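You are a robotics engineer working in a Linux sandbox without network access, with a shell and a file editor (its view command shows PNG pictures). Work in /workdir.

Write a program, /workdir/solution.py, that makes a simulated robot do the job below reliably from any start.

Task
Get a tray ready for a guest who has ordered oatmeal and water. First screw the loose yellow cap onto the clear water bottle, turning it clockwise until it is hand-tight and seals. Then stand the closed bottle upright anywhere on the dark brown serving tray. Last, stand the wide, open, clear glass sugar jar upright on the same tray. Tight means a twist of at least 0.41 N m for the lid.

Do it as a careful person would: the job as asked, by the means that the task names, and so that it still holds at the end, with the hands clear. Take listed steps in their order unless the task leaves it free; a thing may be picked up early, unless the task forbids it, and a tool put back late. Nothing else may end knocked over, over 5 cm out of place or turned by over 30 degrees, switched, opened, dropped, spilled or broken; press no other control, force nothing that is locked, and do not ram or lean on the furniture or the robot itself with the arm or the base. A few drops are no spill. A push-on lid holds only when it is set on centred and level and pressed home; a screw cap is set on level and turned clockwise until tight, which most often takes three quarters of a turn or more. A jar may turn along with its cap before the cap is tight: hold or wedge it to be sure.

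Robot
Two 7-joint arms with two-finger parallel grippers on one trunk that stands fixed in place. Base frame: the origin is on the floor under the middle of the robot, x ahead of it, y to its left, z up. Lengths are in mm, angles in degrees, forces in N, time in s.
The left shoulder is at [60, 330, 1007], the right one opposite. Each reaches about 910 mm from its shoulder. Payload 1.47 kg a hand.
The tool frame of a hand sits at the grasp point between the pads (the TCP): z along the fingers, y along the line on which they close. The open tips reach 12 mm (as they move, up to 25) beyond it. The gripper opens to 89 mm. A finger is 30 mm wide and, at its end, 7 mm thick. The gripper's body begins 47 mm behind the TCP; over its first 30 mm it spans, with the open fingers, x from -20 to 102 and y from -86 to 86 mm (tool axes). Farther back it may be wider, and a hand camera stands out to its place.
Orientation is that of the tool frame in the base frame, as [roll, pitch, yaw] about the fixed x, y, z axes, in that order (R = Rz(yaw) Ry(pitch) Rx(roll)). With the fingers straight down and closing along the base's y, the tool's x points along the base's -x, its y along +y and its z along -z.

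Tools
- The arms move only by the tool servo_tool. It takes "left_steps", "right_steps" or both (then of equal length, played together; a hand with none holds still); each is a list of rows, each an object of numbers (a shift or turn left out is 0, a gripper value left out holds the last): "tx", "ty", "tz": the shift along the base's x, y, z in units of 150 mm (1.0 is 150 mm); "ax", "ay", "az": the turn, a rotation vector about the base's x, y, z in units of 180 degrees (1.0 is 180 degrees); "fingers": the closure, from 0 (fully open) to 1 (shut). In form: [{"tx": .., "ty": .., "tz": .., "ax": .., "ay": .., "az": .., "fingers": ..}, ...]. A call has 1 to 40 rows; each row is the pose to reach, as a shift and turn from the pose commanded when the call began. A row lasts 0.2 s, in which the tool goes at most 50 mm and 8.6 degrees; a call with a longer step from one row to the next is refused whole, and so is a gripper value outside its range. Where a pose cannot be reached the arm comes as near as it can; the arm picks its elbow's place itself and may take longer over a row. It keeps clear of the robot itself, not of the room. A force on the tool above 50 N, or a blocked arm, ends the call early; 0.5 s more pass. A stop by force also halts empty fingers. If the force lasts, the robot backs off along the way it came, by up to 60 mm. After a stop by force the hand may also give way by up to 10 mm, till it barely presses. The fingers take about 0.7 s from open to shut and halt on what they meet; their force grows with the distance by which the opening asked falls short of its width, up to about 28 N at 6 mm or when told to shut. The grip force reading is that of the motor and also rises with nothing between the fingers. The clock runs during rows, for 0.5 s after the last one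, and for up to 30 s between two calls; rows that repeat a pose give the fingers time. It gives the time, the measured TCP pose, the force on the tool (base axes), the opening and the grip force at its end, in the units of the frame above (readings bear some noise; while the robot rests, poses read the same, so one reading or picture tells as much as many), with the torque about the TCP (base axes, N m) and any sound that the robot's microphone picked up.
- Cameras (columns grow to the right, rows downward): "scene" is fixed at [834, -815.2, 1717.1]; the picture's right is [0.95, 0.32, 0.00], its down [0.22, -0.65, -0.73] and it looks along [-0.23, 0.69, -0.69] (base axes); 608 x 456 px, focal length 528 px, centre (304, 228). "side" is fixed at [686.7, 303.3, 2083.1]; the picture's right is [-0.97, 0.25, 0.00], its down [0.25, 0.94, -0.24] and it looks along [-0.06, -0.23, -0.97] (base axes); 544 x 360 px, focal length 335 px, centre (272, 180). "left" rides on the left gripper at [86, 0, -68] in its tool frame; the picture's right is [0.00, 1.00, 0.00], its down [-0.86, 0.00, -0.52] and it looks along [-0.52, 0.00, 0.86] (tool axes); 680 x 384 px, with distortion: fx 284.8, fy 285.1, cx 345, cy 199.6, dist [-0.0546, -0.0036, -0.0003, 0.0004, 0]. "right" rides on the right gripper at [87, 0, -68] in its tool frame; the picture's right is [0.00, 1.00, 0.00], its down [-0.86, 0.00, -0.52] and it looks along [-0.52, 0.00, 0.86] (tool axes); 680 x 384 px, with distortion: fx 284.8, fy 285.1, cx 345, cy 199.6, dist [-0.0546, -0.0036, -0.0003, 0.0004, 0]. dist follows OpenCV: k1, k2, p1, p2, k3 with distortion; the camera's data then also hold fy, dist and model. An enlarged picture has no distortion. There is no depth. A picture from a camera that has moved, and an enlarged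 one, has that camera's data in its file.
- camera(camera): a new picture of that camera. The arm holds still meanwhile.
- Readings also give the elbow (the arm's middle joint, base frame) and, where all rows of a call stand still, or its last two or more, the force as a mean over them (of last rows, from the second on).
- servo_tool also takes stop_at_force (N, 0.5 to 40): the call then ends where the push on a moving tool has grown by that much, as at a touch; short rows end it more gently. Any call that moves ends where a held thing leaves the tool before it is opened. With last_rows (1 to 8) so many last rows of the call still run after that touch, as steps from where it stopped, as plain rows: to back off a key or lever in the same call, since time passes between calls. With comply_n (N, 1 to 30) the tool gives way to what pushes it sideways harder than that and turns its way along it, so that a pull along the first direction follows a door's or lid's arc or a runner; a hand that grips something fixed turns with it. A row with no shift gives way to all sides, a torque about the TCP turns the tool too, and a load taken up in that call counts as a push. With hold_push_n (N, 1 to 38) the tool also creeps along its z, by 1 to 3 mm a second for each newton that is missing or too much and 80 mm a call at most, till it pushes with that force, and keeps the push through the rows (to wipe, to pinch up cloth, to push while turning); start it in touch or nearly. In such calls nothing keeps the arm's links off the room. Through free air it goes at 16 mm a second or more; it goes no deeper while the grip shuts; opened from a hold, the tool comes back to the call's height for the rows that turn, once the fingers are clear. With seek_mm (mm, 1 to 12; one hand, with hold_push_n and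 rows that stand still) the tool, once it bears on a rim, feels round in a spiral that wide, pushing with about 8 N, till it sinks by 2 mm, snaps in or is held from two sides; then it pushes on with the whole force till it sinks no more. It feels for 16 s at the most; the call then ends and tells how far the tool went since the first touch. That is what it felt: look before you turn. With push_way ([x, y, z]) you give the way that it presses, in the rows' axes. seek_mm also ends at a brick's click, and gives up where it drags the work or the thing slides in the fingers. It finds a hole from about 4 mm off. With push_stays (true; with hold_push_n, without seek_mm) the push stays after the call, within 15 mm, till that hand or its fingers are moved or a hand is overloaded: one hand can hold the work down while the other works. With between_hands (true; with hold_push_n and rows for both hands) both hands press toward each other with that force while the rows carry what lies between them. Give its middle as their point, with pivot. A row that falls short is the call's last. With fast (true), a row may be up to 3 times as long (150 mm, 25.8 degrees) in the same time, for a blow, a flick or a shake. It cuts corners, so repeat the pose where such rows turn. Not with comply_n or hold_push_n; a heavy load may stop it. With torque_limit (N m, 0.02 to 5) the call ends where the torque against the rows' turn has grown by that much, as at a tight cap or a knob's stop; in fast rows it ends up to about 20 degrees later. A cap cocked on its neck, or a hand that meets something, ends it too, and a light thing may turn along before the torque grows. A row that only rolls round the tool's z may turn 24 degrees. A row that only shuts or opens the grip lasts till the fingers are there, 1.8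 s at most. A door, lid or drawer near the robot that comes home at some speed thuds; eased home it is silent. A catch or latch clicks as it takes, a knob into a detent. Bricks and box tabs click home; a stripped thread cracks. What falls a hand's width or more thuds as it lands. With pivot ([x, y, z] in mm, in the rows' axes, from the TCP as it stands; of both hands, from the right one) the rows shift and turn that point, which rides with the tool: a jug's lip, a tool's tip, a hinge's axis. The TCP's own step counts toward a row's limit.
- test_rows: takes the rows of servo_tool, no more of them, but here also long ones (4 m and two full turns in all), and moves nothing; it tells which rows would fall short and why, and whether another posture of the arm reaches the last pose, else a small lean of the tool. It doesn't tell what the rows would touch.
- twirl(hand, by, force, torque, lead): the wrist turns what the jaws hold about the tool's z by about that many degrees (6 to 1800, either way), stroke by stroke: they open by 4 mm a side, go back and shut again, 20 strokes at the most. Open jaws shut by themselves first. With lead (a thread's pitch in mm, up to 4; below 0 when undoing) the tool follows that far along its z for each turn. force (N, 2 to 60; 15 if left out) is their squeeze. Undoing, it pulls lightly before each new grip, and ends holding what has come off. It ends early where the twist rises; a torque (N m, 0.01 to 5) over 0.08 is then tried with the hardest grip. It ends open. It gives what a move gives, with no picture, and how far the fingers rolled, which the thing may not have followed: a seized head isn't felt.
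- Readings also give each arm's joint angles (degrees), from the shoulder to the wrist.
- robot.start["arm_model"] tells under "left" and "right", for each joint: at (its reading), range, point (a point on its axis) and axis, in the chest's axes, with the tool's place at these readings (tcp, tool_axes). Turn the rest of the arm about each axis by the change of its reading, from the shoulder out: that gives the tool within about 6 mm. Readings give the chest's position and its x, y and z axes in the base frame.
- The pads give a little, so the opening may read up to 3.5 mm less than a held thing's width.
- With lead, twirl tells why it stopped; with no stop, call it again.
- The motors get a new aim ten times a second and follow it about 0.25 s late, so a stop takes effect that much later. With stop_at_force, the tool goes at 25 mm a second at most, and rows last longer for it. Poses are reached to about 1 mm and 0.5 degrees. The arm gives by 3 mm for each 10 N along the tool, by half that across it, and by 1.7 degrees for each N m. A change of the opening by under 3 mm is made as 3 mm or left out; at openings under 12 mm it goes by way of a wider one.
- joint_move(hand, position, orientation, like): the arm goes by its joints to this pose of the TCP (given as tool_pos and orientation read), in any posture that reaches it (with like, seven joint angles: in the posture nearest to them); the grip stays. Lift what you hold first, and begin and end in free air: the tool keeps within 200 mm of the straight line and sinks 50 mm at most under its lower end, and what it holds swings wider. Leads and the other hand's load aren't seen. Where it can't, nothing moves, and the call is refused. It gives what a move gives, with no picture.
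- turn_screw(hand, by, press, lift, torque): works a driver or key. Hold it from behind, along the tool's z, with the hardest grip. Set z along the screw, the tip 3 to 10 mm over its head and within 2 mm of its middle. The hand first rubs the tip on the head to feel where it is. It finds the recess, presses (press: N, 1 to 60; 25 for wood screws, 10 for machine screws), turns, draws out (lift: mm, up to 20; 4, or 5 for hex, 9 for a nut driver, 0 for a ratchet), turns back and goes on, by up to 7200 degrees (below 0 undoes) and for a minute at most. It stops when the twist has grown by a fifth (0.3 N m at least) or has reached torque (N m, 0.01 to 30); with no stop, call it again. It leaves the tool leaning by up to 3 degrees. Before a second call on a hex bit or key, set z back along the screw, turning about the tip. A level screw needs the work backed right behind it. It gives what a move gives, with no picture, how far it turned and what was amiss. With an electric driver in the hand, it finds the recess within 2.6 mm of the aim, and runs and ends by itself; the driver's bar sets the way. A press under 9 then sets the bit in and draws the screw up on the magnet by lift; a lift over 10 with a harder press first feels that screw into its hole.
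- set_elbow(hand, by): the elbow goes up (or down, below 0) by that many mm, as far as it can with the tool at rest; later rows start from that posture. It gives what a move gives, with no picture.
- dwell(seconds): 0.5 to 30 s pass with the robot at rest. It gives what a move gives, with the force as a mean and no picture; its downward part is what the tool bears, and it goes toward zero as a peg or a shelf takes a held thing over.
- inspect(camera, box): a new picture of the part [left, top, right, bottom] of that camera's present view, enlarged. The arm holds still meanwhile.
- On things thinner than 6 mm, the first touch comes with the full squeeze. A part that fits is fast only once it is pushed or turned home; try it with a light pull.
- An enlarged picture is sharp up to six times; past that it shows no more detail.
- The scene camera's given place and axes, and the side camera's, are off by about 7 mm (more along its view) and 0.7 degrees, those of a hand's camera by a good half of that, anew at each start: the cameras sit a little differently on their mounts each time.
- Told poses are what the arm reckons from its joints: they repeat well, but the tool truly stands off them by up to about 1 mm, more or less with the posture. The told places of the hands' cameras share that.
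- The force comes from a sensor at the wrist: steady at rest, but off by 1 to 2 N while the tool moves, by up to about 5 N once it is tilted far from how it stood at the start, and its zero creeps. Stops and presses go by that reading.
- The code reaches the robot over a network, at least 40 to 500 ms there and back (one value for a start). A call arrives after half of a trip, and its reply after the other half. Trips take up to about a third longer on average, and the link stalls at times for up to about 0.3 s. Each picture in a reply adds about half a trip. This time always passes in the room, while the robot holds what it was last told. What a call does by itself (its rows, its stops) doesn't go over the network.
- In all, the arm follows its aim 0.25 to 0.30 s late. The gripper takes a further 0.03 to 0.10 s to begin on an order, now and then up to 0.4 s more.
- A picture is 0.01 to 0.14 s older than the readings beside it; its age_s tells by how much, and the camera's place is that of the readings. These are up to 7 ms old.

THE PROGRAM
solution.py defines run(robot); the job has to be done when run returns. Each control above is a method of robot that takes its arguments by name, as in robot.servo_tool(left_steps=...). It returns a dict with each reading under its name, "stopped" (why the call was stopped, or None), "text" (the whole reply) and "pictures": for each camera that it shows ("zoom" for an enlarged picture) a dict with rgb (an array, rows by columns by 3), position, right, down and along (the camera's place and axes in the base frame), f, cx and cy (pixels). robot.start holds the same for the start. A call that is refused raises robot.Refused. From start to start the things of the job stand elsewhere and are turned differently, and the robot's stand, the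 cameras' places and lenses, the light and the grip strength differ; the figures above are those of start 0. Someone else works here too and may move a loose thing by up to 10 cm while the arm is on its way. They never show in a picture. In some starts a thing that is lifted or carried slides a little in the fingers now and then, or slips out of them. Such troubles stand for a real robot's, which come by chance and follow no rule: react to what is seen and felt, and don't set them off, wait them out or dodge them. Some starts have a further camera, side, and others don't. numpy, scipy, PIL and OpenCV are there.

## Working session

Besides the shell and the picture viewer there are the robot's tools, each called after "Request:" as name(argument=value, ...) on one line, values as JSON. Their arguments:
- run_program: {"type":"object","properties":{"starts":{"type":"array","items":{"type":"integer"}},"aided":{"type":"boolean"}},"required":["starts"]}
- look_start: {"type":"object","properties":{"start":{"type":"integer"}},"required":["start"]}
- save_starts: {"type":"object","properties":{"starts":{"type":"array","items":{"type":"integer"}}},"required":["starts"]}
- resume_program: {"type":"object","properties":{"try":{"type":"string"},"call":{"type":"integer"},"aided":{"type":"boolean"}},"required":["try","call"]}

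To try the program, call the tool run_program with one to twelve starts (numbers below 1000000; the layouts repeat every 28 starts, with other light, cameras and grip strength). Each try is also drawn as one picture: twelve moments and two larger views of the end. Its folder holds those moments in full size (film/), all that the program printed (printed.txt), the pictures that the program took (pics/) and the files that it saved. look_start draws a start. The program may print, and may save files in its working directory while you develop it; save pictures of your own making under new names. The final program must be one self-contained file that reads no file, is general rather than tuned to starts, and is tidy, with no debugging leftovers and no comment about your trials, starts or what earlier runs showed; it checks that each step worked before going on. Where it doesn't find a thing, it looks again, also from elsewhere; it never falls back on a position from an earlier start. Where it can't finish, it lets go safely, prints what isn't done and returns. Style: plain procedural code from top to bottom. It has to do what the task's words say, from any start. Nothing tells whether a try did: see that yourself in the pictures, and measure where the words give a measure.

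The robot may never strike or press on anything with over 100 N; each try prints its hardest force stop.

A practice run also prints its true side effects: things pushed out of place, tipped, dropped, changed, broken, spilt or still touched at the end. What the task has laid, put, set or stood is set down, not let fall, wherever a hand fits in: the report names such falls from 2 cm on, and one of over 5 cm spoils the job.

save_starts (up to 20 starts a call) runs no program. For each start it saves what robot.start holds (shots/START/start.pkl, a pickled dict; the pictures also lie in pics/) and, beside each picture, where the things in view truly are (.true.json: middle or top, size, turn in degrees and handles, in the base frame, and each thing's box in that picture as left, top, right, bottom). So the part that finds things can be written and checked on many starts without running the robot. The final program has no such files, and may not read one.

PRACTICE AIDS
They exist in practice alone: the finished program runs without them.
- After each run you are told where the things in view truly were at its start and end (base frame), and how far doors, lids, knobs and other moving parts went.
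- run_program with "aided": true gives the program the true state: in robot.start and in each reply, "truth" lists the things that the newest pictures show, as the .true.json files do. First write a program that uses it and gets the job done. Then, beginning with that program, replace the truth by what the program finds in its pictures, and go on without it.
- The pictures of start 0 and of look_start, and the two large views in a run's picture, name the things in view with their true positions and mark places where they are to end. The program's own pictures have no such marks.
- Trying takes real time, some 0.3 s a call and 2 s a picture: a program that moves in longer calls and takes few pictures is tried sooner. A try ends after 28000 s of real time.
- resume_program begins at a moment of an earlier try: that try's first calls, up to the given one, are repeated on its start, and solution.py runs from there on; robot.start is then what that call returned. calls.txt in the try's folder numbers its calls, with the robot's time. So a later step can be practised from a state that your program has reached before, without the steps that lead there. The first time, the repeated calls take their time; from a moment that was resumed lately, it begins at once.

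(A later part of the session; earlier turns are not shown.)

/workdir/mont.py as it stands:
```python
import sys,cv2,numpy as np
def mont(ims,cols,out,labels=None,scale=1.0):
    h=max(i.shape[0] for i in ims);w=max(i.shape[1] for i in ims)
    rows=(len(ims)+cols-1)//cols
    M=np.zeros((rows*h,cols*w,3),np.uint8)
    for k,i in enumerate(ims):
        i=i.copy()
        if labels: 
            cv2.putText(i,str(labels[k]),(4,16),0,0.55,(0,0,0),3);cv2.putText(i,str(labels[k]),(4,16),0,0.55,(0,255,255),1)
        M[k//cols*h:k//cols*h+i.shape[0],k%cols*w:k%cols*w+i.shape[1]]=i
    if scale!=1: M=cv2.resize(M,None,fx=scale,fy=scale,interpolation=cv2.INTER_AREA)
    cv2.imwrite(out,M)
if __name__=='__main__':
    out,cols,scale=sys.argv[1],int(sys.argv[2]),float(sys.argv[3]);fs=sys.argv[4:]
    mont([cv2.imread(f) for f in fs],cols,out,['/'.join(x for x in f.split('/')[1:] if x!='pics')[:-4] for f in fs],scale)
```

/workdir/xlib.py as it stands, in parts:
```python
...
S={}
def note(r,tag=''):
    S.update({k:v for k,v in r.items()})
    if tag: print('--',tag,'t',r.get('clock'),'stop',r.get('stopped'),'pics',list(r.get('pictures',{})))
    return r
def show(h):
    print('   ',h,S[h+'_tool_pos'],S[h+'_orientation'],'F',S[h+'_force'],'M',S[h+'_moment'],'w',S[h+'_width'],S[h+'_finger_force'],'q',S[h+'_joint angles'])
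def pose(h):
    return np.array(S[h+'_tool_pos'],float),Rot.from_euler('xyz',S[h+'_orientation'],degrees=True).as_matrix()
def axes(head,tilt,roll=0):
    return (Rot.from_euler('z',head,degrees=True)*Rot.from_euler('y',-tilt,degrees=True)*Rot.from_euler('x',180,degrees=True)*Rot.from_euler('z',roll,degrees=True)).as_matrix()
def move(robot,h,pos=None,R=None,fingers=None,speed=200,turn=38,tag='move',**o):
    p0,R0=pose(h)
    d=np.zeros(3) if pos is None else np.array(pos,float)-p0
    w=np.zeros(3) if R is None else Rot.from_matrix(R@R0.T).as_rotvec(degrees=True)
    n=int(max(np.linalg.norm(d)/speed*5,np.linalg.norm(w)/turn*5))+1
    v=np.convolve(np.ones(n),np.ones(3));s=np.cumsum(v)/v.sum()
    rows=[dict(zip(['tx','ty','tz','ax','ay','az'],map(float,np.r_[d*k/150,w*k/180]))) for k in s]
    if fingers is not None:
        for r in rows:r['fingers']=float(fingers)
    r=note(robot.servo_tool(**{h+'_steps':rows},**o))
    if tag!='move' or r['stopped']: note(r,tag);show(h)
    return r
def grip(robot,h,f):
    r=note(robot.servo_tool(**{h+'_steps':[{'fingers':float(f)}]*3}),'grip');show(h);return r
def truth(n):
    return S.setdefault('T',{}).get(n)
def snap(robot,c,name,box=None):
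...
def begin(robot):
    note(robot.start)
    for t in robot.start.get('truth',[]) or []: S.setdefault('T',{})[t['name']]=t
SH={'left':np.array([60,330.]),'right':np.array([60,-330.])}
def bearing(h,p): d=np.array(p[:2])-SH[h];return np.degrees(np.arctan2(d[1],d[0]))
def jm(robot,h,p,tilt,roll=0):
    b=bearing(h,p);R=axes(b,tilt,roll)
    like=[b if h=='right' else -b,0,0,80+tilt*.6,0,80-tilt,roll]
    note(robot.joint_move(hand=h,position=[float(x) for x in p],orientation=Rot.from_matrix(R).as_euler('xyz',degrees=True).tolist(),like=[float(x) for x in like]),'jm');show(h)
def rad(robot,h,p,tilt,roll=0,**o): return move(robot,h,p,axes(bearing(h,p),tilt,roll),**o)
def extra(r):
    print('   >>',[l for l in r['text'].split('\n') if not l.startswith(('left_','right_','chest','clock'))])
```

View /workdir/v/a.png

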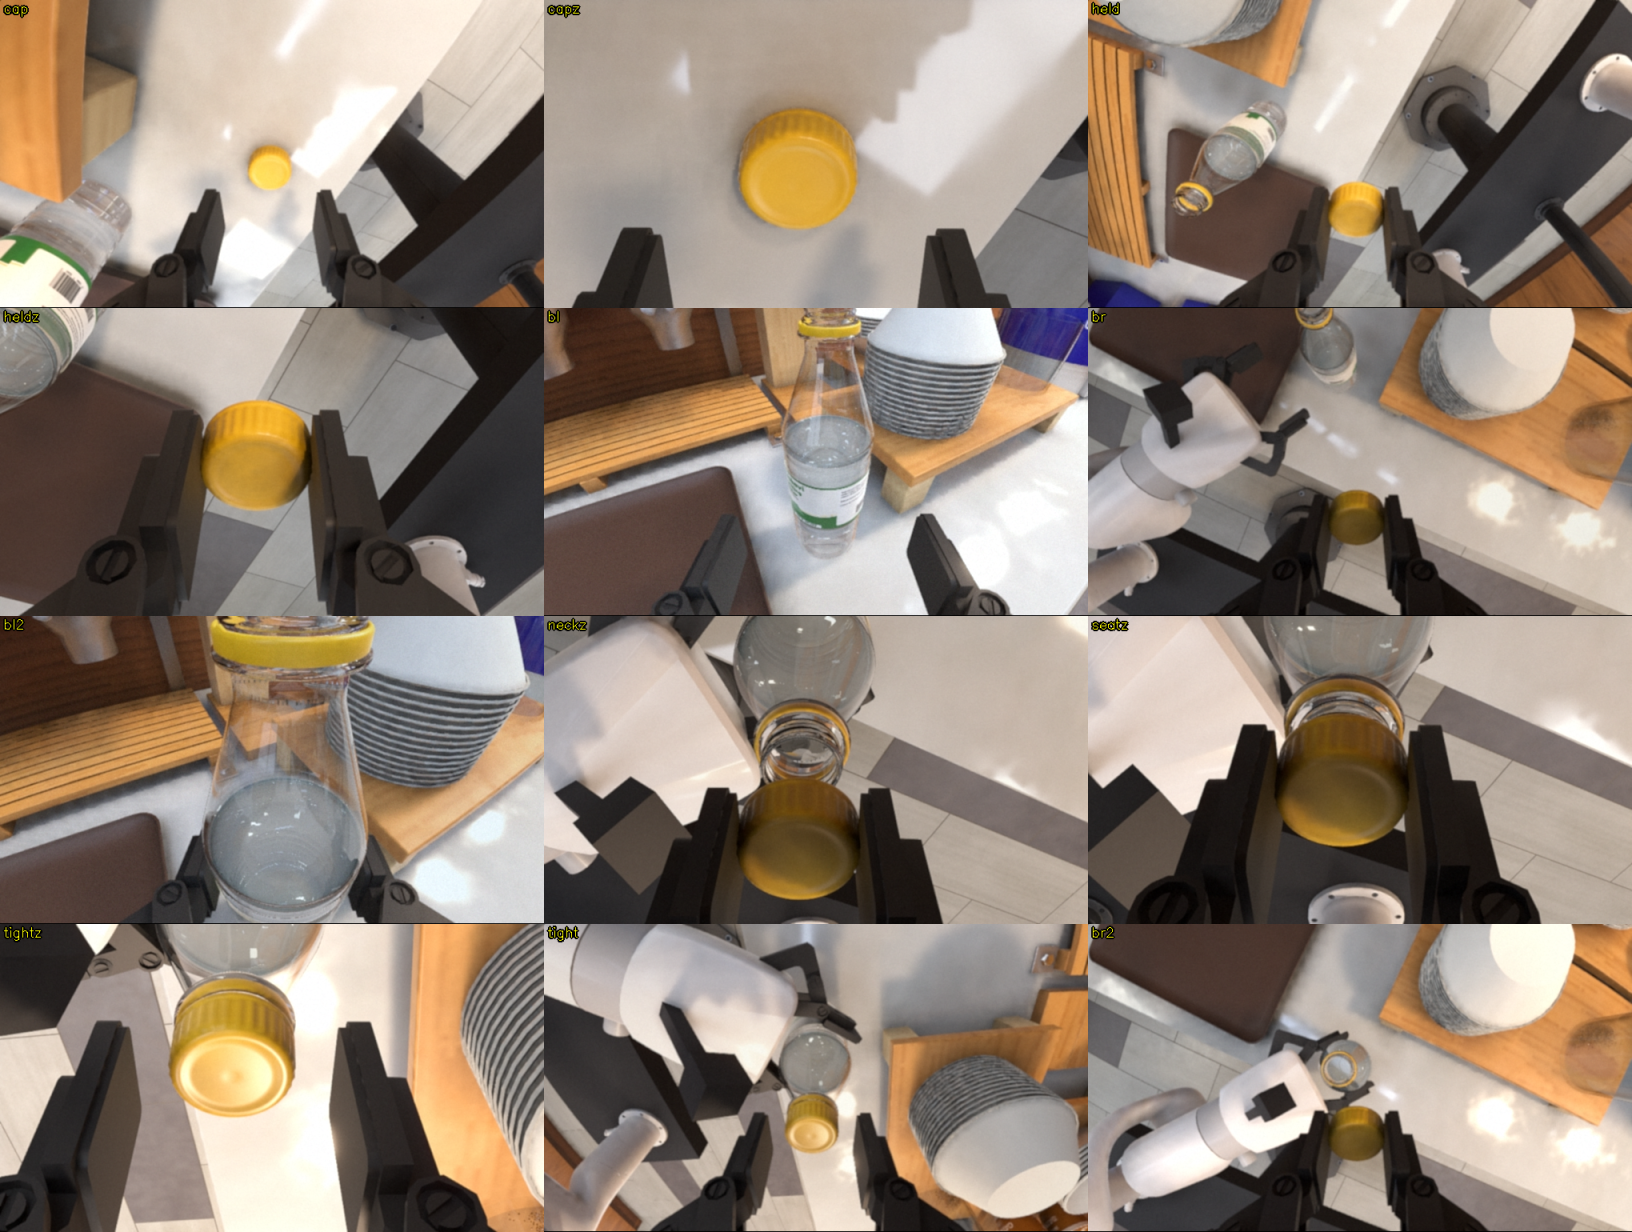

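```bash
cd /workdir; tail -12 runs/005_start0/calls.txt; cat > x1.py <<'E'
def run(robot):
    begin(robot)
    U=np.array([0,0,1.])
    for w in (59,56,53):
        grip(robot,'left',1-w/89)
    tot=0
    for k in range(30):
        if S['right_joint angles'][6]>130:
            grip(robot,'right',1-42/89)
            for j in range(2): move(robot,'right',None,Rot.from_euler('z',135,degrees=True).as_matrix()@pose('right')[1],turn=100)
            grip(robot,'right',1)
        r=move(robot,'right',None,Rot.from_euler('z',-35,degrees=True).as_matrix()@pose('right')[1],turn=20,torque_limit=0.5,hold_push_n=4)
        tot+=35
        print(tot,S['right_joint angles'][6],S['right_tool_pos'],S['right_force'],S['right_moment'],S['left_moment'],r['stopped'])
        if r['stopped']: extra(r)
        if k%3==0 or r['stopped']:
            snap(robot,'right','t%d'%k);print('     ',[(t['centre'],t['yaw'],t['tilt']) for t in (truth('lid'),truth('water bottle'))])
        if r['stopped']: break
    note(robot.dwell(seconds=0.5),'dwell');show('right');show('left')
E
cat xlib.py x1.py > solution.py
```

```text
28 45.9 s servo_tool
29 46.0 s camera
30 47.9 s servo_tool
31 48.0 s camera
32 48.2 s inspect
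33 49.5 s servo_tool
34 52.0 s servo_tool
35 52.1 s camera
36 52.3 s inspect
37 117.1 s twirl
38 117.2 s camera
39 117.5 s inspect
```

Request:
resume_program(try="005_start0", call=34, aided=true)

```text
start 0: the program ran to its end; ended at 89 s after 20 calls; force stops 0; side effects: staff bottle is still touched; staff bottle/cap is still touched; picture: runs/006_start0/film.png
truly, at the start (base frame, mm): water bottle middle [677.0, -16.0, 971.0], turned -176.0 degrees; serving tray middle [692.0, 259.0, 874.0], turned 87.0 degrees; brown sugar jar middle [736.0, -426.0, 990.0], turned -146.0 degrees; lid middle [556.0, -116.0, 871.0], turned 179.0 degrees; foam bowl middle [749.0, -200.0, 1041.0], turned -6.0 degrees; foam bowl middle [749.0, -200.0, 1034.0], turned -6.0 degrees; foam bowl middle [749.0, -200.0, 1028.0], turned -6.0 degrees; foam bowl middle [749.0, -200.0, 1021.0], turned -6.0 degrees; foam bowl middle [749.0, -200.0, 1015.0], turned -6.0 degrees; foam bowl middle [749.0, -200.0, 1008.0], turned -6.0 degrees
truly, at the end (base frame, mm): water bottle middle [571.0, -87.0, 972.0], turned 173.0 degrees; serving tray middle [692.0, 259.0, 874.0], turned 87.0 degrees; brown sugar jar middle [736.0, -426.0, 990.0], turned -146.0 degrees; lid middle [571.0, -87.0, 1075.0], turned 4.0 degrees; foam bowl middle [749.0, -200.0, 964.0], turned -6.0 degrees; foam bowl middle [749.0, -200.0, 970.0], turned -6.0 degrees; foam bowl middle [749.0, -200.0, 957.0], turned -6.0 degrees; foam bowl middle [749.0, -200.0, 976.0], turned -6.0 degrees; foam bowl middle [749.0, -200.0, 983.0], turned -6.0 degrees; foam bowl middle [749.0, -200.0, 989.0], turned -6.0 degrees; foam bowl middle [749.0, -200.0, 996.0], turned -6.0 degrees; foam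 bowl middle [749.0, -200.0, 1041.0], turned -6.0 degrees; foam bowl middle [749.0, -200.0, 1002.0], turned -6.0 degrees; foam bowl middle [749.0, -200.0, 1034.0], turned -6.0 degrees; foam bowl middle [749.0, -200.0, 1008.0], turned -6.0 degrees; foam bowl middle [749.0, -200.0, 1028.0], turned -6.0 degrees
left [568.6, -85.5, 970.5] [179.4, -78.1, -38.7] F [0.3, -0.7, 2.0] M [0.23, 0.26, 0.01] w 61.5 26.1 q [41.3, 30.7, -2.5, 126.3, -0.4, -55.1, 1.6]
35 34.4 [570.6, -86.7, 1097.4] [-0.8, 0.0, 2.7] [-0.08, 0.07, 0.02] [0.26, 0.22, -0.01] None
      [([571.0, -87.0, 1078.0], -124.0, 0), ([571.0, -87.0, 972.0], 174.0, 0)]
70 68.6 [570.7, -86.0, 1097.1] [-1.7, 0.1, 4.7] [-0.19, 0.16, 0.03] [0.31, 0.23, -0.1] None
105 103.1 [570.6, -86.0, 1096.7] [-0.5, 0.2, 4.7] [-0.05, 0.06, 0.03] [0.28, 0.13, -0.04] None
140 137.2 [570.8, -85.7, 1096.1] [-0.8, -0.3, 4.8] [-0.02, 0.28, 0.03] [0.24, 0.13, -0.08] None
      [([570.0, -86.0, 1076.0], 132.0, 0), ([570.0, -86.0, 971.0], 174.0, 0)]
-- grip t 69.5 stop None pics []
    right [570.8, -85.8, 1096.1] [180.0, 0.1, -114.7] F [0.2, 0.3, 0.0] M [-0.04, 0.03, 0.0] w 41.5 0.0 q [36.5, 19.9, -14.8, 70.6, 5.1, 90.0, 137.2]
-- grip t 75.9 stop None pics []
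    right [571.3, -86.5, 1093.7] [-179.9, -0.1, 155.8] F [0.0, 0.1, 0.2] M [0.01, -0.01, 0.01] w 31.2 27.8 q [11.6, 20.4, 18.8, 70.7, -6.5, 90.1, -126.5]
175 -92.3 [571.3, -86.5, 1093.3] [-0.2, -0.2, 3.0] [-0.02, -0.04, 0.03] [0.19, 0.2, -0.05] None
210 -57.9 [571.1, -86.8, 1092.8] [0.8, 0.4, 3.2] [0.0, 0.02, 0.02] [0.2, 0.05, 0.03] None
245 -23.7 [570.6, -86.8, 1092.5] [0.0, -0.4, 3.5] [-0.08, 0.01, 0.02] [0.23, 0.18, -0.06] None
      [([571.0, -87.0, 1075.0], 26.0, 0), ([570.0, -87.0, 971.0], 174.0, 0)]
-- move t 87.2 stop stopped in row 8 (right hand): the torque grew by the amount asked; the commanded pose is now the measured one pics []
    right [570.8, -87.1, 1092.3] [179.6, 0.2, 28.5] F [-0.1, -0.2, 0.7] M [-0.07, 0.02, -0.02] w 31.2 27.9 q [22.3, 19.4, 4.4, 71.3, -1.8, 89.5, -2.1]
280 -2.1 [570.8, -87.1, 1092.3] [-0.1, -0.2, 0.7] [-0.07, 0.02, -0.02] [0.14, 0.22, -0.05] stopped in row 8 (right hand): the torque grew by the amount asked; the commanded pose is now the measured one
   >> ["right joints allow a turn about the tool's z of: [180.0, -180.0]", 'stopped in row 8 (right hand): the torque grew by the amount asked; the commanded pose is now the measured one']
      [([571.0, -87.0, 1075.0], 4.0, 0), ([571.0, -87.0, 972.0], 174.0, 0)]
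-- dwell t 88.5 stop None pics []
    right [570.8, -86.9, 1092.3] [179.7, 0.2, 28.7] F [0.0, 0.0, 0.3] M [-0.08, 0.07, 0.05] w 31.2 28.0 q [22.3, 19.5, 4.4, 71.2, -1.8, 89.5, -2.2]
    left [569.0, -85.4, 970.5] [-179.6, -78.0, -40.5] F [1.2, -0.6, -2.0] M [0.2, 0.23, -0.07] w 61.5 26.1 q [40.5, 30.6, -2.4, 126.3, -2.3, -55.0, 2.1]
```

```bash
cd /workdir; head -6 runs/006_start0/printed.txt | cut -c1-200; cat > x1.py <<'E'
def tr(robot,k):
    snap(robot,'right','t%s'%k);print('     ',[(t['centre'],t['yaw'],t['tilt']) for t in (truth('lid'),truth('water bottle'))])
def run(robot):
    begin(robot)
    U=np.array([0,0,1.])
    grip(robot,'left',1-54/89)
    r=note(robot.servo_tool(right_steps=[{}]*5,hold_push_n=5,seek_mm=4),'seek');extra(r);show('right');tr(robot,'a')
    r=note(robot.twirl(hand='right',by=900,force=20,torque=0.3,lead=3),'twirl');print(r['text'][-420:]);show('right');show('left');tr(robot,'b')
    grip(robot,'right',1)
    for k in range(24):
        r=note(robot.servo_tool(right_steps=[{'az':-1/180}]*3))
        print(k,S['right_orientation'][2],S['right_force'],S['right_moment'],S['left_moment'][2],r['stopped'],[l for l in r['text'].split('\n') if not l.startswith(('left','right','chest','clock'))])
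        if k%6==5: tr(robot,k)
E
cat xlib.py x1.py > solution.py
```

```text
-- grip t 53.5 stop None pics []
    left [568.8, -85.6, 970.5] [179.3, -78.1, -38.6] F [0.5, -0.7, 0.7] M [0.25, 0.3, 0.02] w 62.0 14.0 q [41.3, 30.7, -2.5, 126.3, -0.5, -55.1, 1.6]
-- grip t 54.7 stop None pics []
    left [568.6, -85.5, 970.5] [179.4, -78.1, -38.7] F [0.4, -0.6, 1.6] M [0.23, 0.24, 0.0] w 61.5 25.7 q [41.3, 30.7, -2.5, 126.3, -0.4, -55.1, 1.6]
-- grip t 56.0 stop None pics []
    left [568.6, -85.5, 970.5] [179.4, -78.1, -38.7] F [0.3, -0.7, 2.0] M [0.23, 0.26, 0.01] w 61.5 26.1 q [41.3, 30.7, -2.5, 126.3, -0.4, -55.1, 1.6]
```

Request:
resume_program(try="005_start0", call=34, aided=true)

```text
start 0: the program ran to its end; ended at 130 s after 34 calls; force stops 0; side effects: staff bottle is still touched; staff bottle/cap is still touched; picture: runs/007_start0/film.png
truly, at the start (base frame, mm): water bottle middle [677.0, -16.0, 971.0], turned -176.0 degrees; serving tray middle [692.0, 259.0, 874.0], turned 87.0 degrees; brown sugar jar middle [736.0, -426.0, 990.0], turned -146.0 degrees; lid middle [556.0, -116.0, 871.0], turned 179.0 degrees; foam bowl middle [749.0, -200.0, 1041.0], turned -6.0 degrees; foam bowl middle [749.0, -200.0, 1034.0], turned -6.0 degrees; foam bowl middle [749.0, -200.0, 1028.0], turned -6.0 degrees; foam bowl middle [749.0, -200.0, 1021.0], turned -6.0 degrees; foam bowl middle [749.0, -200.0, 1015.0], turned -6.0 degrees; foam bowl middle [749.0, -200.0, 1008.0], turned -6.0 degrees
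truly, at the end (base frame, mm): water bottle middle [570.0, -87.0, 972.0], turned 174.0 degrees; serving tray middle [692.0, 259.0, 874.0], turned 87.0 degrees; brown sugar jar middle [736.0, -426.0, 990.0], turned -146.0 degrees; lid middle [571.0, -88.0, 1075.0], turned 0.0 degrees; foam bowl middle [749.0, -200.0, 964.0], turned -6.0 degrees; foam bowl middle [749.0, -200.0, 970.0], turned -6.0 degrees; foam bowl middle [749.0, -200.0, 957.0], turned -6.0 degrees; foam bowl middle [749.0, -200.0, 976.0], turned -6.0 degrees; foam bowl middle [749.0, -200.0, 983.0], turned -6.0 degrees; foam bowl middle [749.0, -200.0, 989.0], turned -6.0 degrees; foam bowl middle [749.0, -200.0, 996.0], turned -6.0 degrees; foam bowl middle [749.0, -200.0, 1002.0], turned -6.0 degrees; foam bowl middle [749.0, -200.0, 1041.0], turned -6.0 degrees; foam bowl middle [749.0, -200.0, 1008.0], turned -6.0 degrees; foam bowl middle [749.0, -200.0, 1034.0], turned -6.0 degrees; foam bowl middle [749.0, -200.0, 1015.0], turned -6.0 degrees
9]
right_elbow: [198.0, -267.0, 1262.8]
chest position: [0.0, 0.0, 1007.0]
chest axes: [[1.0, 0.0, 0.0], [0.0, 1.0, 0.0], [0.0, 0.0, 1.0]]
fingers rolled: 239.0
strokes: 4
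stopped: the twist at the wrist rose to the torque asked for
    right [570.0, -87.2, 1094.4] [179.3, 0.8, 5.3] F [0.1, 0.3, -0.1] M [-0.04, 0.02, 0.0] w 47.2 0.2 q [23.6, 20.5, 2.8, 69.2, -1.4, 91.4, 20.9]
    left [568.9, -85.4, 970.6] [178.8, -78.1, -38.1] F [1.0, -0.8, 0.9] M [0.09, 0.24, -0.14] w 61.5 23.5 q [41.2, 30.8, -2.4, 126.3, -0.6, -55.2, 1.8]
      [([571.0, -87.0, 1075.0], 6.0, 0), ([571.0, -87.0, 972.0], 175.0, 0)]
-- grip t 99.1 stop None pics []
    right [570.0, -86.9, 1094.5] [179.4, 0.8, 5.3] F [0.2, 0.9, 0.2] M [0.06, 0.02, 0.01] w 31.2 28.6 q [23.5, 20.4, 2.8, 69.3, -1.2, 91.3, 20.9]
0 4.9 [0.1, 0.5, 0.2] [-0.01, 0.03, 0.14] -0.29 None []
1 4.2 [-0.2, 0.0, -0.1] [-0.02, 0.08, 0.4] -0.53 None []
2 3.5 [-0.1, -0.2, 0.1] [-0.17, 0.04, 0.47] -0.62 None []
3 2.5 [-1.1, -0.6, 0.3] [-0.09, 0.14, 0.68] -0.82 None []
4 1.7 [-0.5, -0.5, 0.4] [-0.1, 0.19, 0.72] -0.8 None []
5 0.9 [-0.1, -0.3, 0.3] [0.01, 0.1, 0.7] -0.76 None []
      [([571.0, -87.0, 1075.0], 3.0, 0), ([570.0, -87.0, 972.0], 174.0, 0)]
6 -0.3 [-1.2, -0.6, 0.2] [-0.09, 0.16, 0.74] -0.81 None []
7 -1.1 [-0.4, -0.6, 0.1] [-0.06, 0.11, 0.7] -0.77 None []
8 -2.3 [-1.1, -0.1, 0.5] [-0.16, 0.13, 0.71] -0.81 None []
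9 -3.2 [-0.6, 0.5, 0.3] [-0.15, 0.19, 0.68] -0.8 None []
10 -4.1 [-0.7, 0.0, 0.3] [-0.11, 0.16, 0.72] -0.77 None []
11 -5.2 [-0.4, 0.1, 0.1] [-0.18, 0.22, 0.74] -0.8 None []
      [([571.0, -87.0, 1075.0], 0.0, 0), ([570.0, -87.0, 972.0], 174.0, 0)]
12 -6.2 [-0.5, 0.0, 0.1] [-0.07, 0.09, 0.73] -0.82 None []
13 -7.4 [-0.3, 0.0, 0.1] [-0.08, 0.09, 0.74] -0.85 None []
14 -8.1 [-1.3, -0.2, 0.3] [-0.11, 0.16, 0.73] -0.84 None []
15 -9.2 [-0.5, -0.1, -0.1] [-0.02, 0.06, 0.74] -0.85 None []
16 -10.3 [-0.4, 0.3, 0.3] [-0.08, 0.13, 0.74] -0.84 None []
17 -11.1 [-1.6, 0.0, 0.0] [-0.08, 0.1, 0.73] -0.78 None []
      [([571.0, -87.0, 1075.0], -1.0, 0), ([571.0, -87.0, 972.0], 174.0, 0)]
18 -12.3 [-0.5, 0.1, 0.3] [-0.07, 0.14, 0.71] -0.74 None []
19 -13.1 [-0.6, 0.7, 0.3] [-0.05, 0.14, 0.74] -0.74 None []
20 -14.4 [-0.4, 0.5, -0.1] [-0.06, 0.05, 0.71] -0.72 None []
21 -15.2 [-0.1, 0.3, 0.0] [-0.04, 0.07, 0.7] -0.67 None []
22 -16.5 [-0.3, 0.2, -0.1] [-0.02, 0.04, 0.67] -0.64 None []
23 -17.3 [-0.4, 1.4, -0.1] [0.02, 0.09, 0.68] -0.66 None []
      [([571.0, -88.0, 1075.0], 0.0, 0), ([570.0, -87.0, 972.0], 174.0, 0)]
```

```bash
cd /workdir; head -28 runs/007_start0/printed.txt | cut -c1-260
```

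```text
-- grip t 53.5 stop None pics []
    left [568.7, -85.6, 970.5] [179.4, -78.1, -38.6] F [0.3, -0.8, 0.7] M [0.23, 0.28, 0.0] w 61.5 23.5 q [41.3, 30.7, -2.5, 126.3, -0.5, -55.1, 1.6]
-- seek t 71.3 stop None pics []
   >> ["right joints allow a turn about the tool's z of: [180.0, -180.0]", 'the right tool went since the first touch: [-1.4, -1.9, -0.1]']
    right [569.4, -88.8, 1097.8] [179.6, -0.5, 24.7] F [2.5, 0.9, 4.5] M [-0.39, -0.14, 0.02] w 31.5 27.9 q [24.9, 18.5, 0.8, 71.9, -0.7, 89.2, 0.9]
      [([570.0, -89.0, 1078.0], -89.0, 1), ([570.0, -87.0, 972.0], 175.0, 1)]
-- twirl t 97.2 stop the twist at the wrist rose to the torque asked for pics []
[0.1, 0.3, -0.1]
right_mean force: [0.05, 0.22, -0.1]
right_moment: [-0.04, 0.02, 0.0]
right_width: 47.2
right_finger_force: 0.2
right_joint angles: [23.6, 20.5, 2.8, 69.2, -1.4, 91.4, 20.9]
right_elbow: [198.0, -267.0, 1262.8]
chest position: [0.0, 0.0, 1007.0]
chest axes: [[1.0, 0.0, 0.0], [0.0, 1.0, 0.0], [0.0, 0.0, 1.0]]
fingers rolled: 239.0
strokes: 4
stopped: the twist at the wrist rose to the torque asked for
    right [570.0, -87.2, 1094.4] [179.3, 0.8, 5.3] F [0.1, 0.3, -0.1] M [-0.04, 0.02, 0.0] w 47.2 0.2 q [23.6, 20.5, 2.8, 69.2, -1.4, 91.4, 20.9]
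    left [568.9, -85.4, 970.6] [178.8, -78.1, -38.1] F [1.0, -0.8, 0.9] M [0.09, 0.24, -0.14] w 61.5 23.5 q [41.2, 30.8, -2.4, 126.3, -0.6, -55.2, 1.8]
      [([571.0, -87.0, 1075.0], 6.0, 0), ([571.0, -87.0, 972.0], 175.0, 0)]
-- grip t 99.1 stop None pics []
    right [570.0, -86.9, 1094.5] [179.4, 0.8, 5.3] F [0.2, 0.9, 0.2] M [0.06, 0.02, 0.01] w 31.2 28.6 q [23.5, 20.4, 2.8, 69.3, -1.2, 91.3, 20.9]
0 4.9 [0.1, 0.5, 0.2] [-0.01, 0.03, 0.14] -0.29 None []
1 4.2 [-0.2, 0.0, -0.1] [-0.02, 0.08, 0.4] -0.53 None []
2 3.5 [-0.1, -0.2, 0.1] [-0.17, 0.04, 0.47] -0.62 None []
3 2.5 [-1.1, -0.6, 0.3] [-0.09, 0.14, 0.68] -0.82 None []
```

```bash
cd /workdir; cat > x1.py <<'E'
def tr(robot,k):
    snap(robot,'right','t%s'%k);print('     ',[(t['centre'],t['yaw'],t['tilt']) for t in (truth('lid'),truth('water bottle'))])
def run(robot):
    begin(robot)
    U=np.array([0,0,1.])
    grip(robot,'left',1)
    p,R=pose('right');p=np.array([570.4,-86.4,p[2]])
    for d in ([0,5,0],[0,3.5,0],[-3.5,0,0],[0,2.5,0],[2,0,0],[0,-1.5,0],[0,0,0]):
        move(robot,'right',pose('right')[0]+U*12,R,speed=20,stop_at_force=8)
        move(robot,'right',p+d+U*3,R,speed=20)
        r=note(robot.servo_tool(right_steps=[{'tz':-k*1.2/150} for k in range(1,14)],stop_at_force=4))
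        print(d,S['right_tool_pos'],S['right_force'],end=' ')
        r=note(robot.servo_tool(right_steps=[{}]*10,hold_push_n=5))
        print(S['right_tool_pos'],S['right_force'],S['right_moment']);tr(robot,'a')
E
sed -i "s/if tag!='move' or r\['stopped'\]: note/if tag!='move': note/; s/,'stop',r.get('stopped'),'pics',list(r.get('pictures',{})))/,(r.get('stopped') or '')[:90])/" xlib.py
cat xlib.py x1.py > solution.py
```

```text
(no output)
```

Request:
resume_program(try="005_start0", call=34, aided=true)

```text
start 0: the program ran to its end; ended at 112 s after 36 calls; force stops 0; side effects: staff bottle is still touched; staff bottle/cap is still touched; picture: runs/008_start0/film.png
truly, at the start (base frame, mm): water bottle middle [677.0, -16.0, 971.0], turned -176.0 degrees; serving tray middle [692.0, 259.0, 874.0], turned 87.0 degrees; brown sugar jar middle [736.0, -426.0, 990.0], turned -146.0 degrees; lid middle [556.0, -116.0, 871.0], turned 179.0 degrees; foam bowl middle [749.0, -200.0, 1041.0], turned -6.0 degrees; foam bowl middle [749.0, -200.0, 1034.0], turned -6.0 degrees; foam bowl middle [749.0, -200.0, 1028.0], turned -6.0 degrees; foam bowl middle [749.0, -200.0, 1021.0], turned -6.0 degrees; foam bowl middle [749.0, -200.0, 1015.0], turned -6.0 degrees; foam bowl middle [749.0, -200.0, 1008.0], turned -6.0 degrees
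truly, at the end (base frame, mm): water bottle middle [571.0, -86.0, 971.0], turned 174.0 degrees; serving tray middle [692.0, 259.0, 874.0], turned 87.0 degrees; brown sugar jar middle [736.0, -426.0, 990.0], turned -146.0 degrees; lid middle [571.0, -87.0, 1078.0], turned -88.0 degrees; foam bowl middle [749.0, -200.0, 964.0], turned -6.0 degrees; foam bowl middle [749.0, -200.0, 957.0], turned -6.0 degrees; foam bowl middle [749.0, -200.0, 970.0], turned -6.0 degrees; foam bowl middle [749.0, -200.0, 976.0], turned -6.0 degrees; foam bowl middle [749.0, -200.0, 983.0], turned -6.0 degrees; foam bowl middle [749.0, -200.0, 989.0], turned -6.0 degrees; foam bowl middle [749.0, -200.0, 996.0], turned -6.0 degrees; foam bowl middle [749.0, -200.0, 1002.0], turned -6.0 degrees; foam bowl middle [749.0, -200.0, 1041.0], turned -6.0 degrees; foam bowl middle [749.0, -200.0, 1008.0], turned -6.0 degrees; foam bowl middle [749.0, -200.0, 1034.0], turned -6.0 degrees; foam bowl middle [749.0, -200.0, 1015.0], turned -6.0 degrees
-- grip t 53.5 
    left [569.4, -85.3, 970.4] [179.3, -78.0, -38.6] F [0.7, -1.0, -1.5] M [0.22, 0.28, 0.02] w 61.5 23.6 q [41.2, 30.7, -2.5, 126.3, -0.5, -55.0, 1.7]
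[0, 5, 0] [570.5, -81.2, 1104.2] [-0.1, 0.0, 0.7] [570.5, -81.1, 1104.2] [-0.4, -0.2, 4.7] [-0.07, 0.03, -0.01]
      [([571.0, -81.0, 1084.0], -89.0, 0), ([571.0, -86.0, 971.0], 174.0, 0)]
[0, 3.5, 0] [570.4, -82.5, 1104.4] [-0.2, 0.5, 0.5] [570.2, -82.5, 1104.3] [-0.5, 0.2, 5.7] [-0.15, 0.03, -0.01]
      [([571.0, -82.0, 1084.0], -89.0, 0), ([571.0, -86.0, 971.0], 174.0, 0)]
[-3.5, 0, 0] [567.1, -86.8, 1104.4] [0.1, 0.2, 0.5] [566.9, -86.8, 1104.3] [0.1, 0.2, 4.0] [-0.06, -0.01, 0.0]
      [([567.0, -86.0, 1085.0], -89.0, 1), ([571.0, -86.0, 971.0], 174.0, 0)]
[0, 2.5, 0] [570.8, -85.2, 1104.4] [0.1, 0.2, 0.6] [570.4, -85.2, 1104.4] [0.1, 0.4, 4.5] [-0.1, -0.01, -0.01]
      [([571.0, -85.0, 1085.0], -89.0, 0), ([571.0, -86.0, 971.0], 174.0, 0)]
[2, 0, 0] [572.3, -85.8, 1104.2] [0.1, -0.3, 0.4] [572.0, -85.8, 1104.1] [-0.3, -0.3, 4.5] [0.0, 0.07, -0.01]
      [([573.0, -86.0, 1084.0], -89.0, 0), ([571.0, -86.0, 971.0], 174.0, 0)]
[0, -1.5, 0] [570.8, -86.7, 1097.7] [0.5, 0.7, 0.5] [570.7, -86.9, 1097.7] [-0.4, 0.8, 5.6] [-0.02, 0.11, -0.04]
      [([571.0, -87.0, 1078.0], -88.0, 0), ([571.0, -86.0, 971.0], 174.0, 0)]
[0, 0, 0] [570.4, -87.0, 1097.7] [0.4, -0.3, 0.7] [570.3, -86.9, 1097.7] [0.3, -1.2, 4.5] [-0.41, -0.09, 0.01]
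      [([571.0, -87.0, 1078.0], -88.0, 1), ([571.0, -86.0, 971.0], 174.0, 0)]
```

```bash
cd /workdir; tail -2 runs/008_start0/calls.txt; cat > x1.py <<'E'
def tr(robot,k,c='right',n=('lid','water bottle')):
    snap(robot,c,'t%s'%k);print('     ',k,[(t['centre'],t['yaw'],t['tilt'],t['foot_top_z']) for t in map(truth,n)])
JN=('brown sugar jar',)
def run(robot):
    begin(robot)
    U=np.array([0,0,1.]);z0=865
    grip(robot,'left',1)
    p,R=pose('right');p=np.array([570.6,-86.8,p[2]])
    move(robot,'right',pose('right')[0]+U*5,R,speed=20,stop_at_force=8)
    move(robot,'right',p+[2,2.5,0]+U*3,R,speed=20)
    r=note(robot.servo_tool(right_steps=[{}]*5,hold_push_n=5,seek_mm=5),'seek');extra(r);show('right');tr(robot,'a')
    r=note(robot.twirl(hand='right',by=900,force=20,torque=0.55,lead=3),'twirl');extra(r);show('right');show('left');tr(robot,'b')
    move(robot,'right',pose('right')[0]+U*50)
    jm(robot,'right',[540,-300,1250],35)
    G,R=pose('left')
    move(robot,'left',G+U*28,speed=40)
    T=np.array([620,360,G[2]])
    rad(robot,'left',T+U*28,78,speed=100,tag='carry')
    move(robot,'left',T-U*4,speed=8,stop_at_force=4,tag='down')
    grip(robot,'left',0)
    G,R=pose('left');move(robot,'left',G-R[:,2]*90,tag='back');tr(robot,'c','left')
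    jm(robot,'left',[480,300,1250],35)
    snap(robot,'right','j0')
    J=np.array(truth(JN[0])['centre']);J[2]=truth(JN[0])['foot_top_z'][0]
    for h,side,tilt,D in (('right',-1,30,np.array([565,-100,z0])),('left',1,20,np.array([640,160,z0+3]))):
        def gp(J):
            b=bearing(h,J);b+=side*np.degrees(57/np.linalg.norm(J[:2]-SH[h]));R=axes(b,tilt)
            return J-R[:,1]*side*57+U*(110-12),R
        G,R=gp(J)
        move(robot,h,G+U*130,R,fingers=0.5,tag='over');tr(robot,h+'1',h,JN)
        move(robot,h,G+U*50,R);tr(robot,h+'2',h,JN)
        move(robot,h,G,R,speed=25,stop_at_force=5,tag='in')
        grip(robot,h,1);tr(robot,h+'3',h,JN)
        move(robot,h,G+U*10,R,speed=20,tag='lift');tr(robot,h+'4',h,JN)
        top=max(J[2]+10,D[2]+28)
        move(robot,h,G+U*(top-J[2]),R,speed=20)
        if h=='right':
            G,R=gp(np.array([540,J[1],top]));move(robot,h,G,R,speed=80,tag='out');tr(robot,h+'5',h,JN)
        G,R=gp(np.array([D[0],D[1],top]));move(robot,h,G,R,speed=80,tag='carry');tr(robot,h+'6',h,JN)
        G,R=gp(D);move(robot,h,G+U*10,R,speed=80);move(robot,h,G-U*8,R,speed=6,stop_at_force=5,tag='down');tr(robot,h+'7',h,JN)
        grip(robot,h,0.6)
        move(robot,h,G+U*130,R,speed=100);tr(robot,h+'8',h,JN)
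        if h=='right': jm(robot,'right',[480,-330,1250],35)
E
cat xlib.py x1.py > solution.py
```

```text
69 112.0 s servo_tool
70 112.1 s camera
```

Request:
resume_program(try="005_start0", call=34, aided=true)

```text
start 0: the program crashed; ended at 151 s after 43 calls; force stops 0; side effects: none; picture: runs/009_start0/film.png
truly, at the start (base frame, mm): water bottle middle [677.0, -16.0, 971.0], turned -176.0 degrees; serving tray middle [692.0, 259.0, 874.0], turned 87.0 degrees; brown sugar jar middle [736.0, -426.0, 990.0], turned -146.0 degrees; lid middle [556.0, -116.0, 871.0], turned 179.0 degrees; foam bowl middle [749.0, -200.0, 1041.0], turned -6.0 degrees; foam bowl middle [749.0, -200.0, 1034.0], turned -6.0 degrees; foam bowl middle [749.0, -200.0, 1028.0], turned -6.0 degrees; foam bowl middle [749.0, -200.0, 1021.0], turned -6.0 degrees; foam bowl middle [749.0, -200.0, 1015.0], turned -6.0 degrees; foam bowl middle [749.0, -200.0, 1008.0], turned -6.0 degrees
truly, at the end (base frame, mm): water bottle middle [622.0, 361.0, 979.0], turned -142.0 degrees; serving tray middle [692.0, 259.0, 874.0], turned 87.0 degrees; brown sugar jar middle [570.0, -102.0, 920.0], turned -117.0 degrees; foam bowl middle [749.0, -200.0, 1041.0], turned -6.0 degrees; foam bowl middle [749.0, -200.0, 1034.0], turned -6.0 degrees; foam bowl middle [749.0, -200.0, 1028.0], turned -6.0 degrees; foam bowl middle [749.0, -200.0, 1021.0], turned -6.0 degrees; foam bowl middle [749.0, -200.0, 1015.0], turned -6.0 degrees; foam bowl middle [749.0, -200.0, 1008.0], turned -6.0 degrees; foam bowl middle [749.0, -200.0, 1002.0], turned -6.0 degrees; foam bowl middle [749.0, -200.0, 996.0], turned -6.0 degrees; foam bowl middle [749.0, -200.0, 989.0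], turned -6.0 degrees; foam bowl middle [749.0, -200.0, 983.0], turned -6.0 degrees; foam bowl middle [749.0, -200.0, 976.0], turned -6.0 degrees; foam bowl middle [749.0, -200.0, 970.0], turned -6.0 degrees; foam bowl middle [749.0, -200.0, 964.0], turned -6.0 degrees
truly, parts that move: fruit rings knob turns from 0 (shut) to 360 (open) degrees: 0 at the start, 0 to 0 on the way, 0 at the end; berry flakes knob turns from 0 (shut) to 360 (open) degrees: 0 at the start, 0 to 0 on the way, 0 at the end; oatmeal kettle lid turns from 0 (shut) to 100 (open) degrees: -0 at the start, -0 to -0 on the way, -0 at the end; oatmeal kettle dial turns from 0 (shut) to 140 (open) degrees: 70 at the start, 70 to 70 on the way, 70 at the end
42.8] [179.5, -29.7, -12.7] F [-0.9, 0.0, -5.0] M [-0.22, -0.15, 0.01] w 9.5 28.4 q [-5.1, 19.1, -9.1, 91.7, 4.0, 39.8, -2.4]
      right4 [([736.0, -430.0, 999.0], -147.0, 1, [943.0, 1055.0])]
-- out t 130.7 
    right [522.2, -480.3, 1042.6] [179.7, -29.8, -17.6] F [-1.1, 0.1, -5.3] M [-0.24, -0.15, 0.02] w 8.8 27.9 q [-7.3, -19.0, -10.0, 134.9, -6.2, 34.0, 4.3]
      right5 [([543.0, -430.0, 986.0], -152.0, 2, [928.0, 1044.0])]
-- carry t 136.1 
    right [583.7, -154.4, 1043.8] [-179.4, -30.4, 18.2] F [0.0, 0.0, -4.7] M [-0.21, -0.1, -0.01] w 8.8 28.0 q [12.8, -6.1, 5.5, 123.0, 2.0, 32.7, -1.3]
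      right6 [([572.0, -100.0, 988.0], -116.0, 3, [929.0, 1046.0])]
-- down t 140.3 stopped in row 7 (right hand): the force on the tool changed by as much as was asked; the 
    right [582.9, -154.6, 977.0] [-179.7, -29.4, 18.5] F [-0.3, 0.7, -2.7] M [-0.09, 0.12, -0.02] w 8.8 27.7 q [12.6, -1.5, 5.9, 128.9, 1.0, 23.2, -0.8]
      right7 [([569.0, -101.0, 921.0], -116.0, 1, [864.0, 978.0])]
-- grip t 141.9 
    right [582.8, -154.5, 977.1] [179.6, -29.9, 18.8] F [0.1, 0.3, -1.0] M [-0.01, -0.05, -0.02] w 35.2 0.2 q [12.6, -1.6, 6.0, 129.4, -0.3, 22.3, 0.2]
      right8 [([570.0, -102.0, 920.0], -117.0, 0, [865.0, 975.0])]
-- jm t 145.8 
    right [479.9, -331.6, 1250.7] [-179.7, -35.1, -0.2] F [0.0, -0.4, -1.4] M [0.03, -0.14, 0.0] w 35.2 0.1 q [0.3, -32.2, -0.4, 113.9, 0.0, 63.2, -0.1]
-- over t 149.2 
    left [638.0, -67.7, 1202.5] [-178.6, -26.9, -26.6] F [0.3, 0.3, 0.3] M [-0.04, 0.08, -0.03] w 44.5 0.1 q [33.3, 44.9, 14.8, 21.3, -18.4, 88.3, 11.5]
      left1 [([570.0, -102.0, 920.0], -117.0, 0, [865.0, 975.0])]
      left2 [([570.0, -102.0, 920.0], -117.0, 0, [865.0, 975.0])]
Traceback (most recent call last):
  File "solution.py", line 94, in run
    move(robot,h,G,R,speed=25,stop_at_force=5,tag='in')
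    ~~~~^^^^^^^^^^^^^^^^^^^^^^^^^^^^^^^^^^^^^^^^^^^^^^^
  File "solution.py", line 24, in move
    r=note(robot.servo_tool(**{h+'_steps':rows},**o))
           ~~~~~~~~~~~~~~~~^^^^^^^^^^^^^^^^^^^^^^^^^
Refused: the rows must be a list of 1 to 40 entries
```

```bash
cd /workdir; head -48 runs/009_start0/printed.txt | cut -c1-200; cd runs/009_start0; python3 ../../mont.py ../../v/a.png 3 0.8 ./t{c,right1,right2,right3,right6,right8,left2,left6,left8}.png
```

```text
-- grip t 53.5 
    left [569.4, -85.3, 970.4] [179.3, -78.0, -38.6] F [0.7, -1.0, -1.5] M [0.22, 0.28, 0.02] w 61.5 23.6 q [41.2, 30.7, -2.5, 126.3, -0.5, -55.0, 1.7]
-- seek t 64.3 stopped in row 5 (right hand): it sank and bears again, or is held from two sides; the com
   >> ["right joints allow a turn about the tool's z of: [180.0, -180.0]", 'the right tool went since the first touch: [-2.8, -1.4, -6.5]', 'stopped in row 5 (right hand): it sank and bears again, or 
    right [569.7, -85.6, 1097.7] [179.6, -0.3, 25.4] F [-0.4, -0.2, 0.4] M [-0.08, -0.04, -0.01] w 31.5 27.9 q [25.3, 19.1, 0.6, 70.8, -0.6, 89.7, 0.5]
      a [([570.0, -85.0, 1078.0], -89.0, 0, [1071.0, 1085.0]), ([570.0, -86.0, 971.0], 174.0, 0, [865.0, 1078.0])]
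-- twirl t 90.7 the twist at the wrist rose to the torque asked for
   >> ['fingers rolled: 264.0', 'strokes: 4', 'stopped: the twist at the wrist rose to the torque asked for']
    right [570.6, -85.2, 1095.2] [179.2, -1.1, -4.7] F [0.2, 0.2, -0.3] M [-0.03, 0.03, -0.01] w 47.5 0.1 q [25.4, 19.0, 1.0, 71.5, -1.6, 89.0, 31.1]
    left [569.2, -85.1, 970.1] [179.4, -77.5, -38.6] F [0.7, -0.7, 0.5] M [0.2, 0.23, -0.04] w 61.5 23.5 q [41.3, 30.3, -2.5, 126.4, -0.4, -54.2, 1.6]
      b [([570.0, -85.0, 1075.0], 11.0, 0, [1068.0, 1082.0]), ([570.0, -85.0, 971.0], 176.0, 0, [865.0, 1078.0])]
-- jm t 94.9 
    right [540.5, -299.1, 1249.9] [-179.9, -35.0, 3.5] F [-0.3, 0.0, -1.5] M [0.0, -0.15, -0.01] w 47.5 0.1 q [3.6, -21.0, 0.0, 105.6, 0.1, 60.4, 0.1]
-- carry t 102.4 
    left [620.9, 360.8, 998.6] [-179.8, -78.1, 2.9] F [0.6, 1.0, -2.1] M [-0.05, 0.33, -0.14] w 61.5 23.7 q [15.0, 15.6, -19.9, 147.3, -2.5, -60.3, 6.1]
-- down t 106.4 stopped in row 17 (left hand): the force on the tool changed by as much as was asked; the 
    left [620.2, 360.4, 978.4] [-179.8, -78.1, 2.8] F [0.6, 0.7, -0.8] M [-0.08, 0.3, -0.12] w 61.5 23.4 q [17.7, 20.1, -23.0, 146.9, -2.8, -63.8, 8.6]
-- grip t 108.1 
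    left [620.1, 360.4, 978.2] [-179.1, -78.5, 2.2] F [0.4, 1.2, 2.4] M [-0.07, 0.35, -0.16] w 88.8 0.1 q [17.7, 20.7, -22.9, 146.8, -2.6, -64.7, 8.5]
-- back t 109.7 
    left [531.9, 354.6, 995.7] [-179.1, -78.5, 2.2] F [0.1, 1.3, 2.1] M [-0.07, 0.31, -0.2] w 88.8 0.0 q [19.7, 5.7, -23.3, 164.6, -0.9, -68.4, 2.3]
      c [([622.0, 361.0, 1083.0], 53.0, 0, [1076.0, 1089.0]), ([622.0, 361.0, 979.0], -142.0, 0, [873.0, 1086.0])]
-- jm t 113.5 
    left [479.9, 300.1, 1250.2] [-179.8, -34.8, -4.1] F [0.2, 0.2, 0.7] M [-0.03, 0.09, -0.03] w 88.8 0.0 q [4.7, -31.9, -0.3, 113.6, -0.5, 63.4, 0.4]
-- over t 116.1 
    right [723.5, -482.1, 1163.1] [-179.9, -29.9, -13.0] F [-0.8, 0.5, -1.1] M [-0.08, -0.18, -0.04] w 44.5 0.1 q [-5.9, 20.0, -9.4, 70.8, 4.3, 59.6, -2.1]
      right1 [([736.0, -426.0, 990.0], -146.0, 0, [935.0, 1045.0])]
      right2 [([736.0, -426.0, 990.0], -146.0, 0, [935.0, 1045.0])]
-- in t 122.2 
    right [723.1, -481.5, 1032.8] [-179.9, -30.0, -13.0] F [-0.8, 0.1, -1.2] M [-0.03, -0.18, 0.0] w 44.5 0.1 q [-5.3, 19.2, -8.8, 93.3, 4.7, 37.8, -2.9]
-- grip t 123.8 
    right [723.1, -481.2, 1033.0] [-180.0, -30.2, -12.5] F [-0.6, 0.3, -1.3] M [0.11, -0.29, 0.01] w 9.5 28.3 q [-5.4, 19.0, -8.6, 93.6, 5.0, 37.5, -3.5]
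      right3 [([736.0, -429.0, 990.0], -147.0, 0, [935.0, 1045.0])]
-- lift t 125.6 
    right [723.4, -482.3, 1042.8] [179.5, -29.7, -12.7] F [-0.9, 0.0, -5.0] M [-0.22, -0.15, 0.01] w 9.5 28.4 q [-5.1, 19.1, -9.1, 91.7, 4.0, 39.8, -2.4]
      right4 [([736.0, -430.0, 999.0], -147.0, 1, [943.0, 1055.0])]
-- out t 130.7 
    right [522.2, -480.3, 1042.6] [179.7, -29.8, -17.6] F [-1.1, 0.1, -5.3] M [-0.24, -0.15, 0.02] w 8.8 27.9 q [-7.3, -19.0, -10.0, 134.9, -6.2, 34.0, 4.3]
      right5 [([543.0, -430.0, 986.0], -152.0, 2, [928.0, 1044.0])]
-- carry t 136.1 
    right [583.7, -154.4, 1043.8] [-179.4, -30.4, 18.2] F [0.0, 0.0, -4.7] M [-0.21, -0.1, -0.01] w 8.8 28.0 q [12.8, -6.1, 5.5, 123.0, 2.0, 32.7, -1.3]
      right6 [([572.0, -100.0, 988.0], -116.0, 3, [929.0, 1046.0])]
-- down t 140.3 stopped in row 7 (right hand): the force on the tool changed by as much as was asked; the 
    right [582.9, -154.6, 977.0] [-179.7, -29.4, 18.5] F [-0.3, 0.7, -2.7] M [-0.09, 0.12, -0.02] w 8.8 27.7 q [12.6, -1.5, 5.9, 128.9, 1.0, 23.2, -0.8]
      right7 [([569.0, -101.0, 921.0], -116.0, 1, [864.0, 978.0])]
-- grip t 141.9 
    right [582.8, -154.5, 977.1] [179.6, -29.9, 18.8] F [0.1, 0.3, -1.0] M [-0.01, -0.05, -0.02] w 35.2 0.2 q [12.6, -1.6, 6.0, 129.4, -0.3, 22.3, 0.2]
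      right8 [([570.0, -102.0, 920.0], -117.0, 0, [865.0, 975.0])][ WARN:0@0.038] global loadsave.cpp:275 findDecoder imread_('./tleft6.png'): can't open/read file: check file path/integrity
[ WARN:0@0.038] global loadsave.cpp:275 findDecoder imread_('./tleft8.png'): can't open/read file: check file path/integrity
Traceback (most recent call last):
  File "/workdir/runs/009_start0/../../mont.py", line 15, in <module>
    mont([cv2.imread(f) for f in fs],cols,out,['/'.join(x for x in f.split('/')[1:] if x!='pics')[:-4] for f in fs],scale)
    ~~~~^^^^^^^^^^^^^^^^^^^^^^^^^^^^^^^^^^^^^^^^^^^^^^^^^^^^^^^^^^^^^^^^^^^^^^^^^^^^^^^^^^^^^^^^^^^^^^^^^^^^^^^^^^^^^^^^^^
  File "/workdir/runs/009_start0/../../mont.py", line 3, in mont
    h=max(i.shape[0] for i in ims);w=max(i.shape[1] for i in ims)
  File "/workdir/runs/009_start0/../../mont.py", line 3, in <genexpr>
    h=max(i.shape[0] for i in ims);w=max(i.shape[1] for i in ims)
          ^^^^^^^
AttributeError: 'NoneType' object has no attribute 'shape'
```

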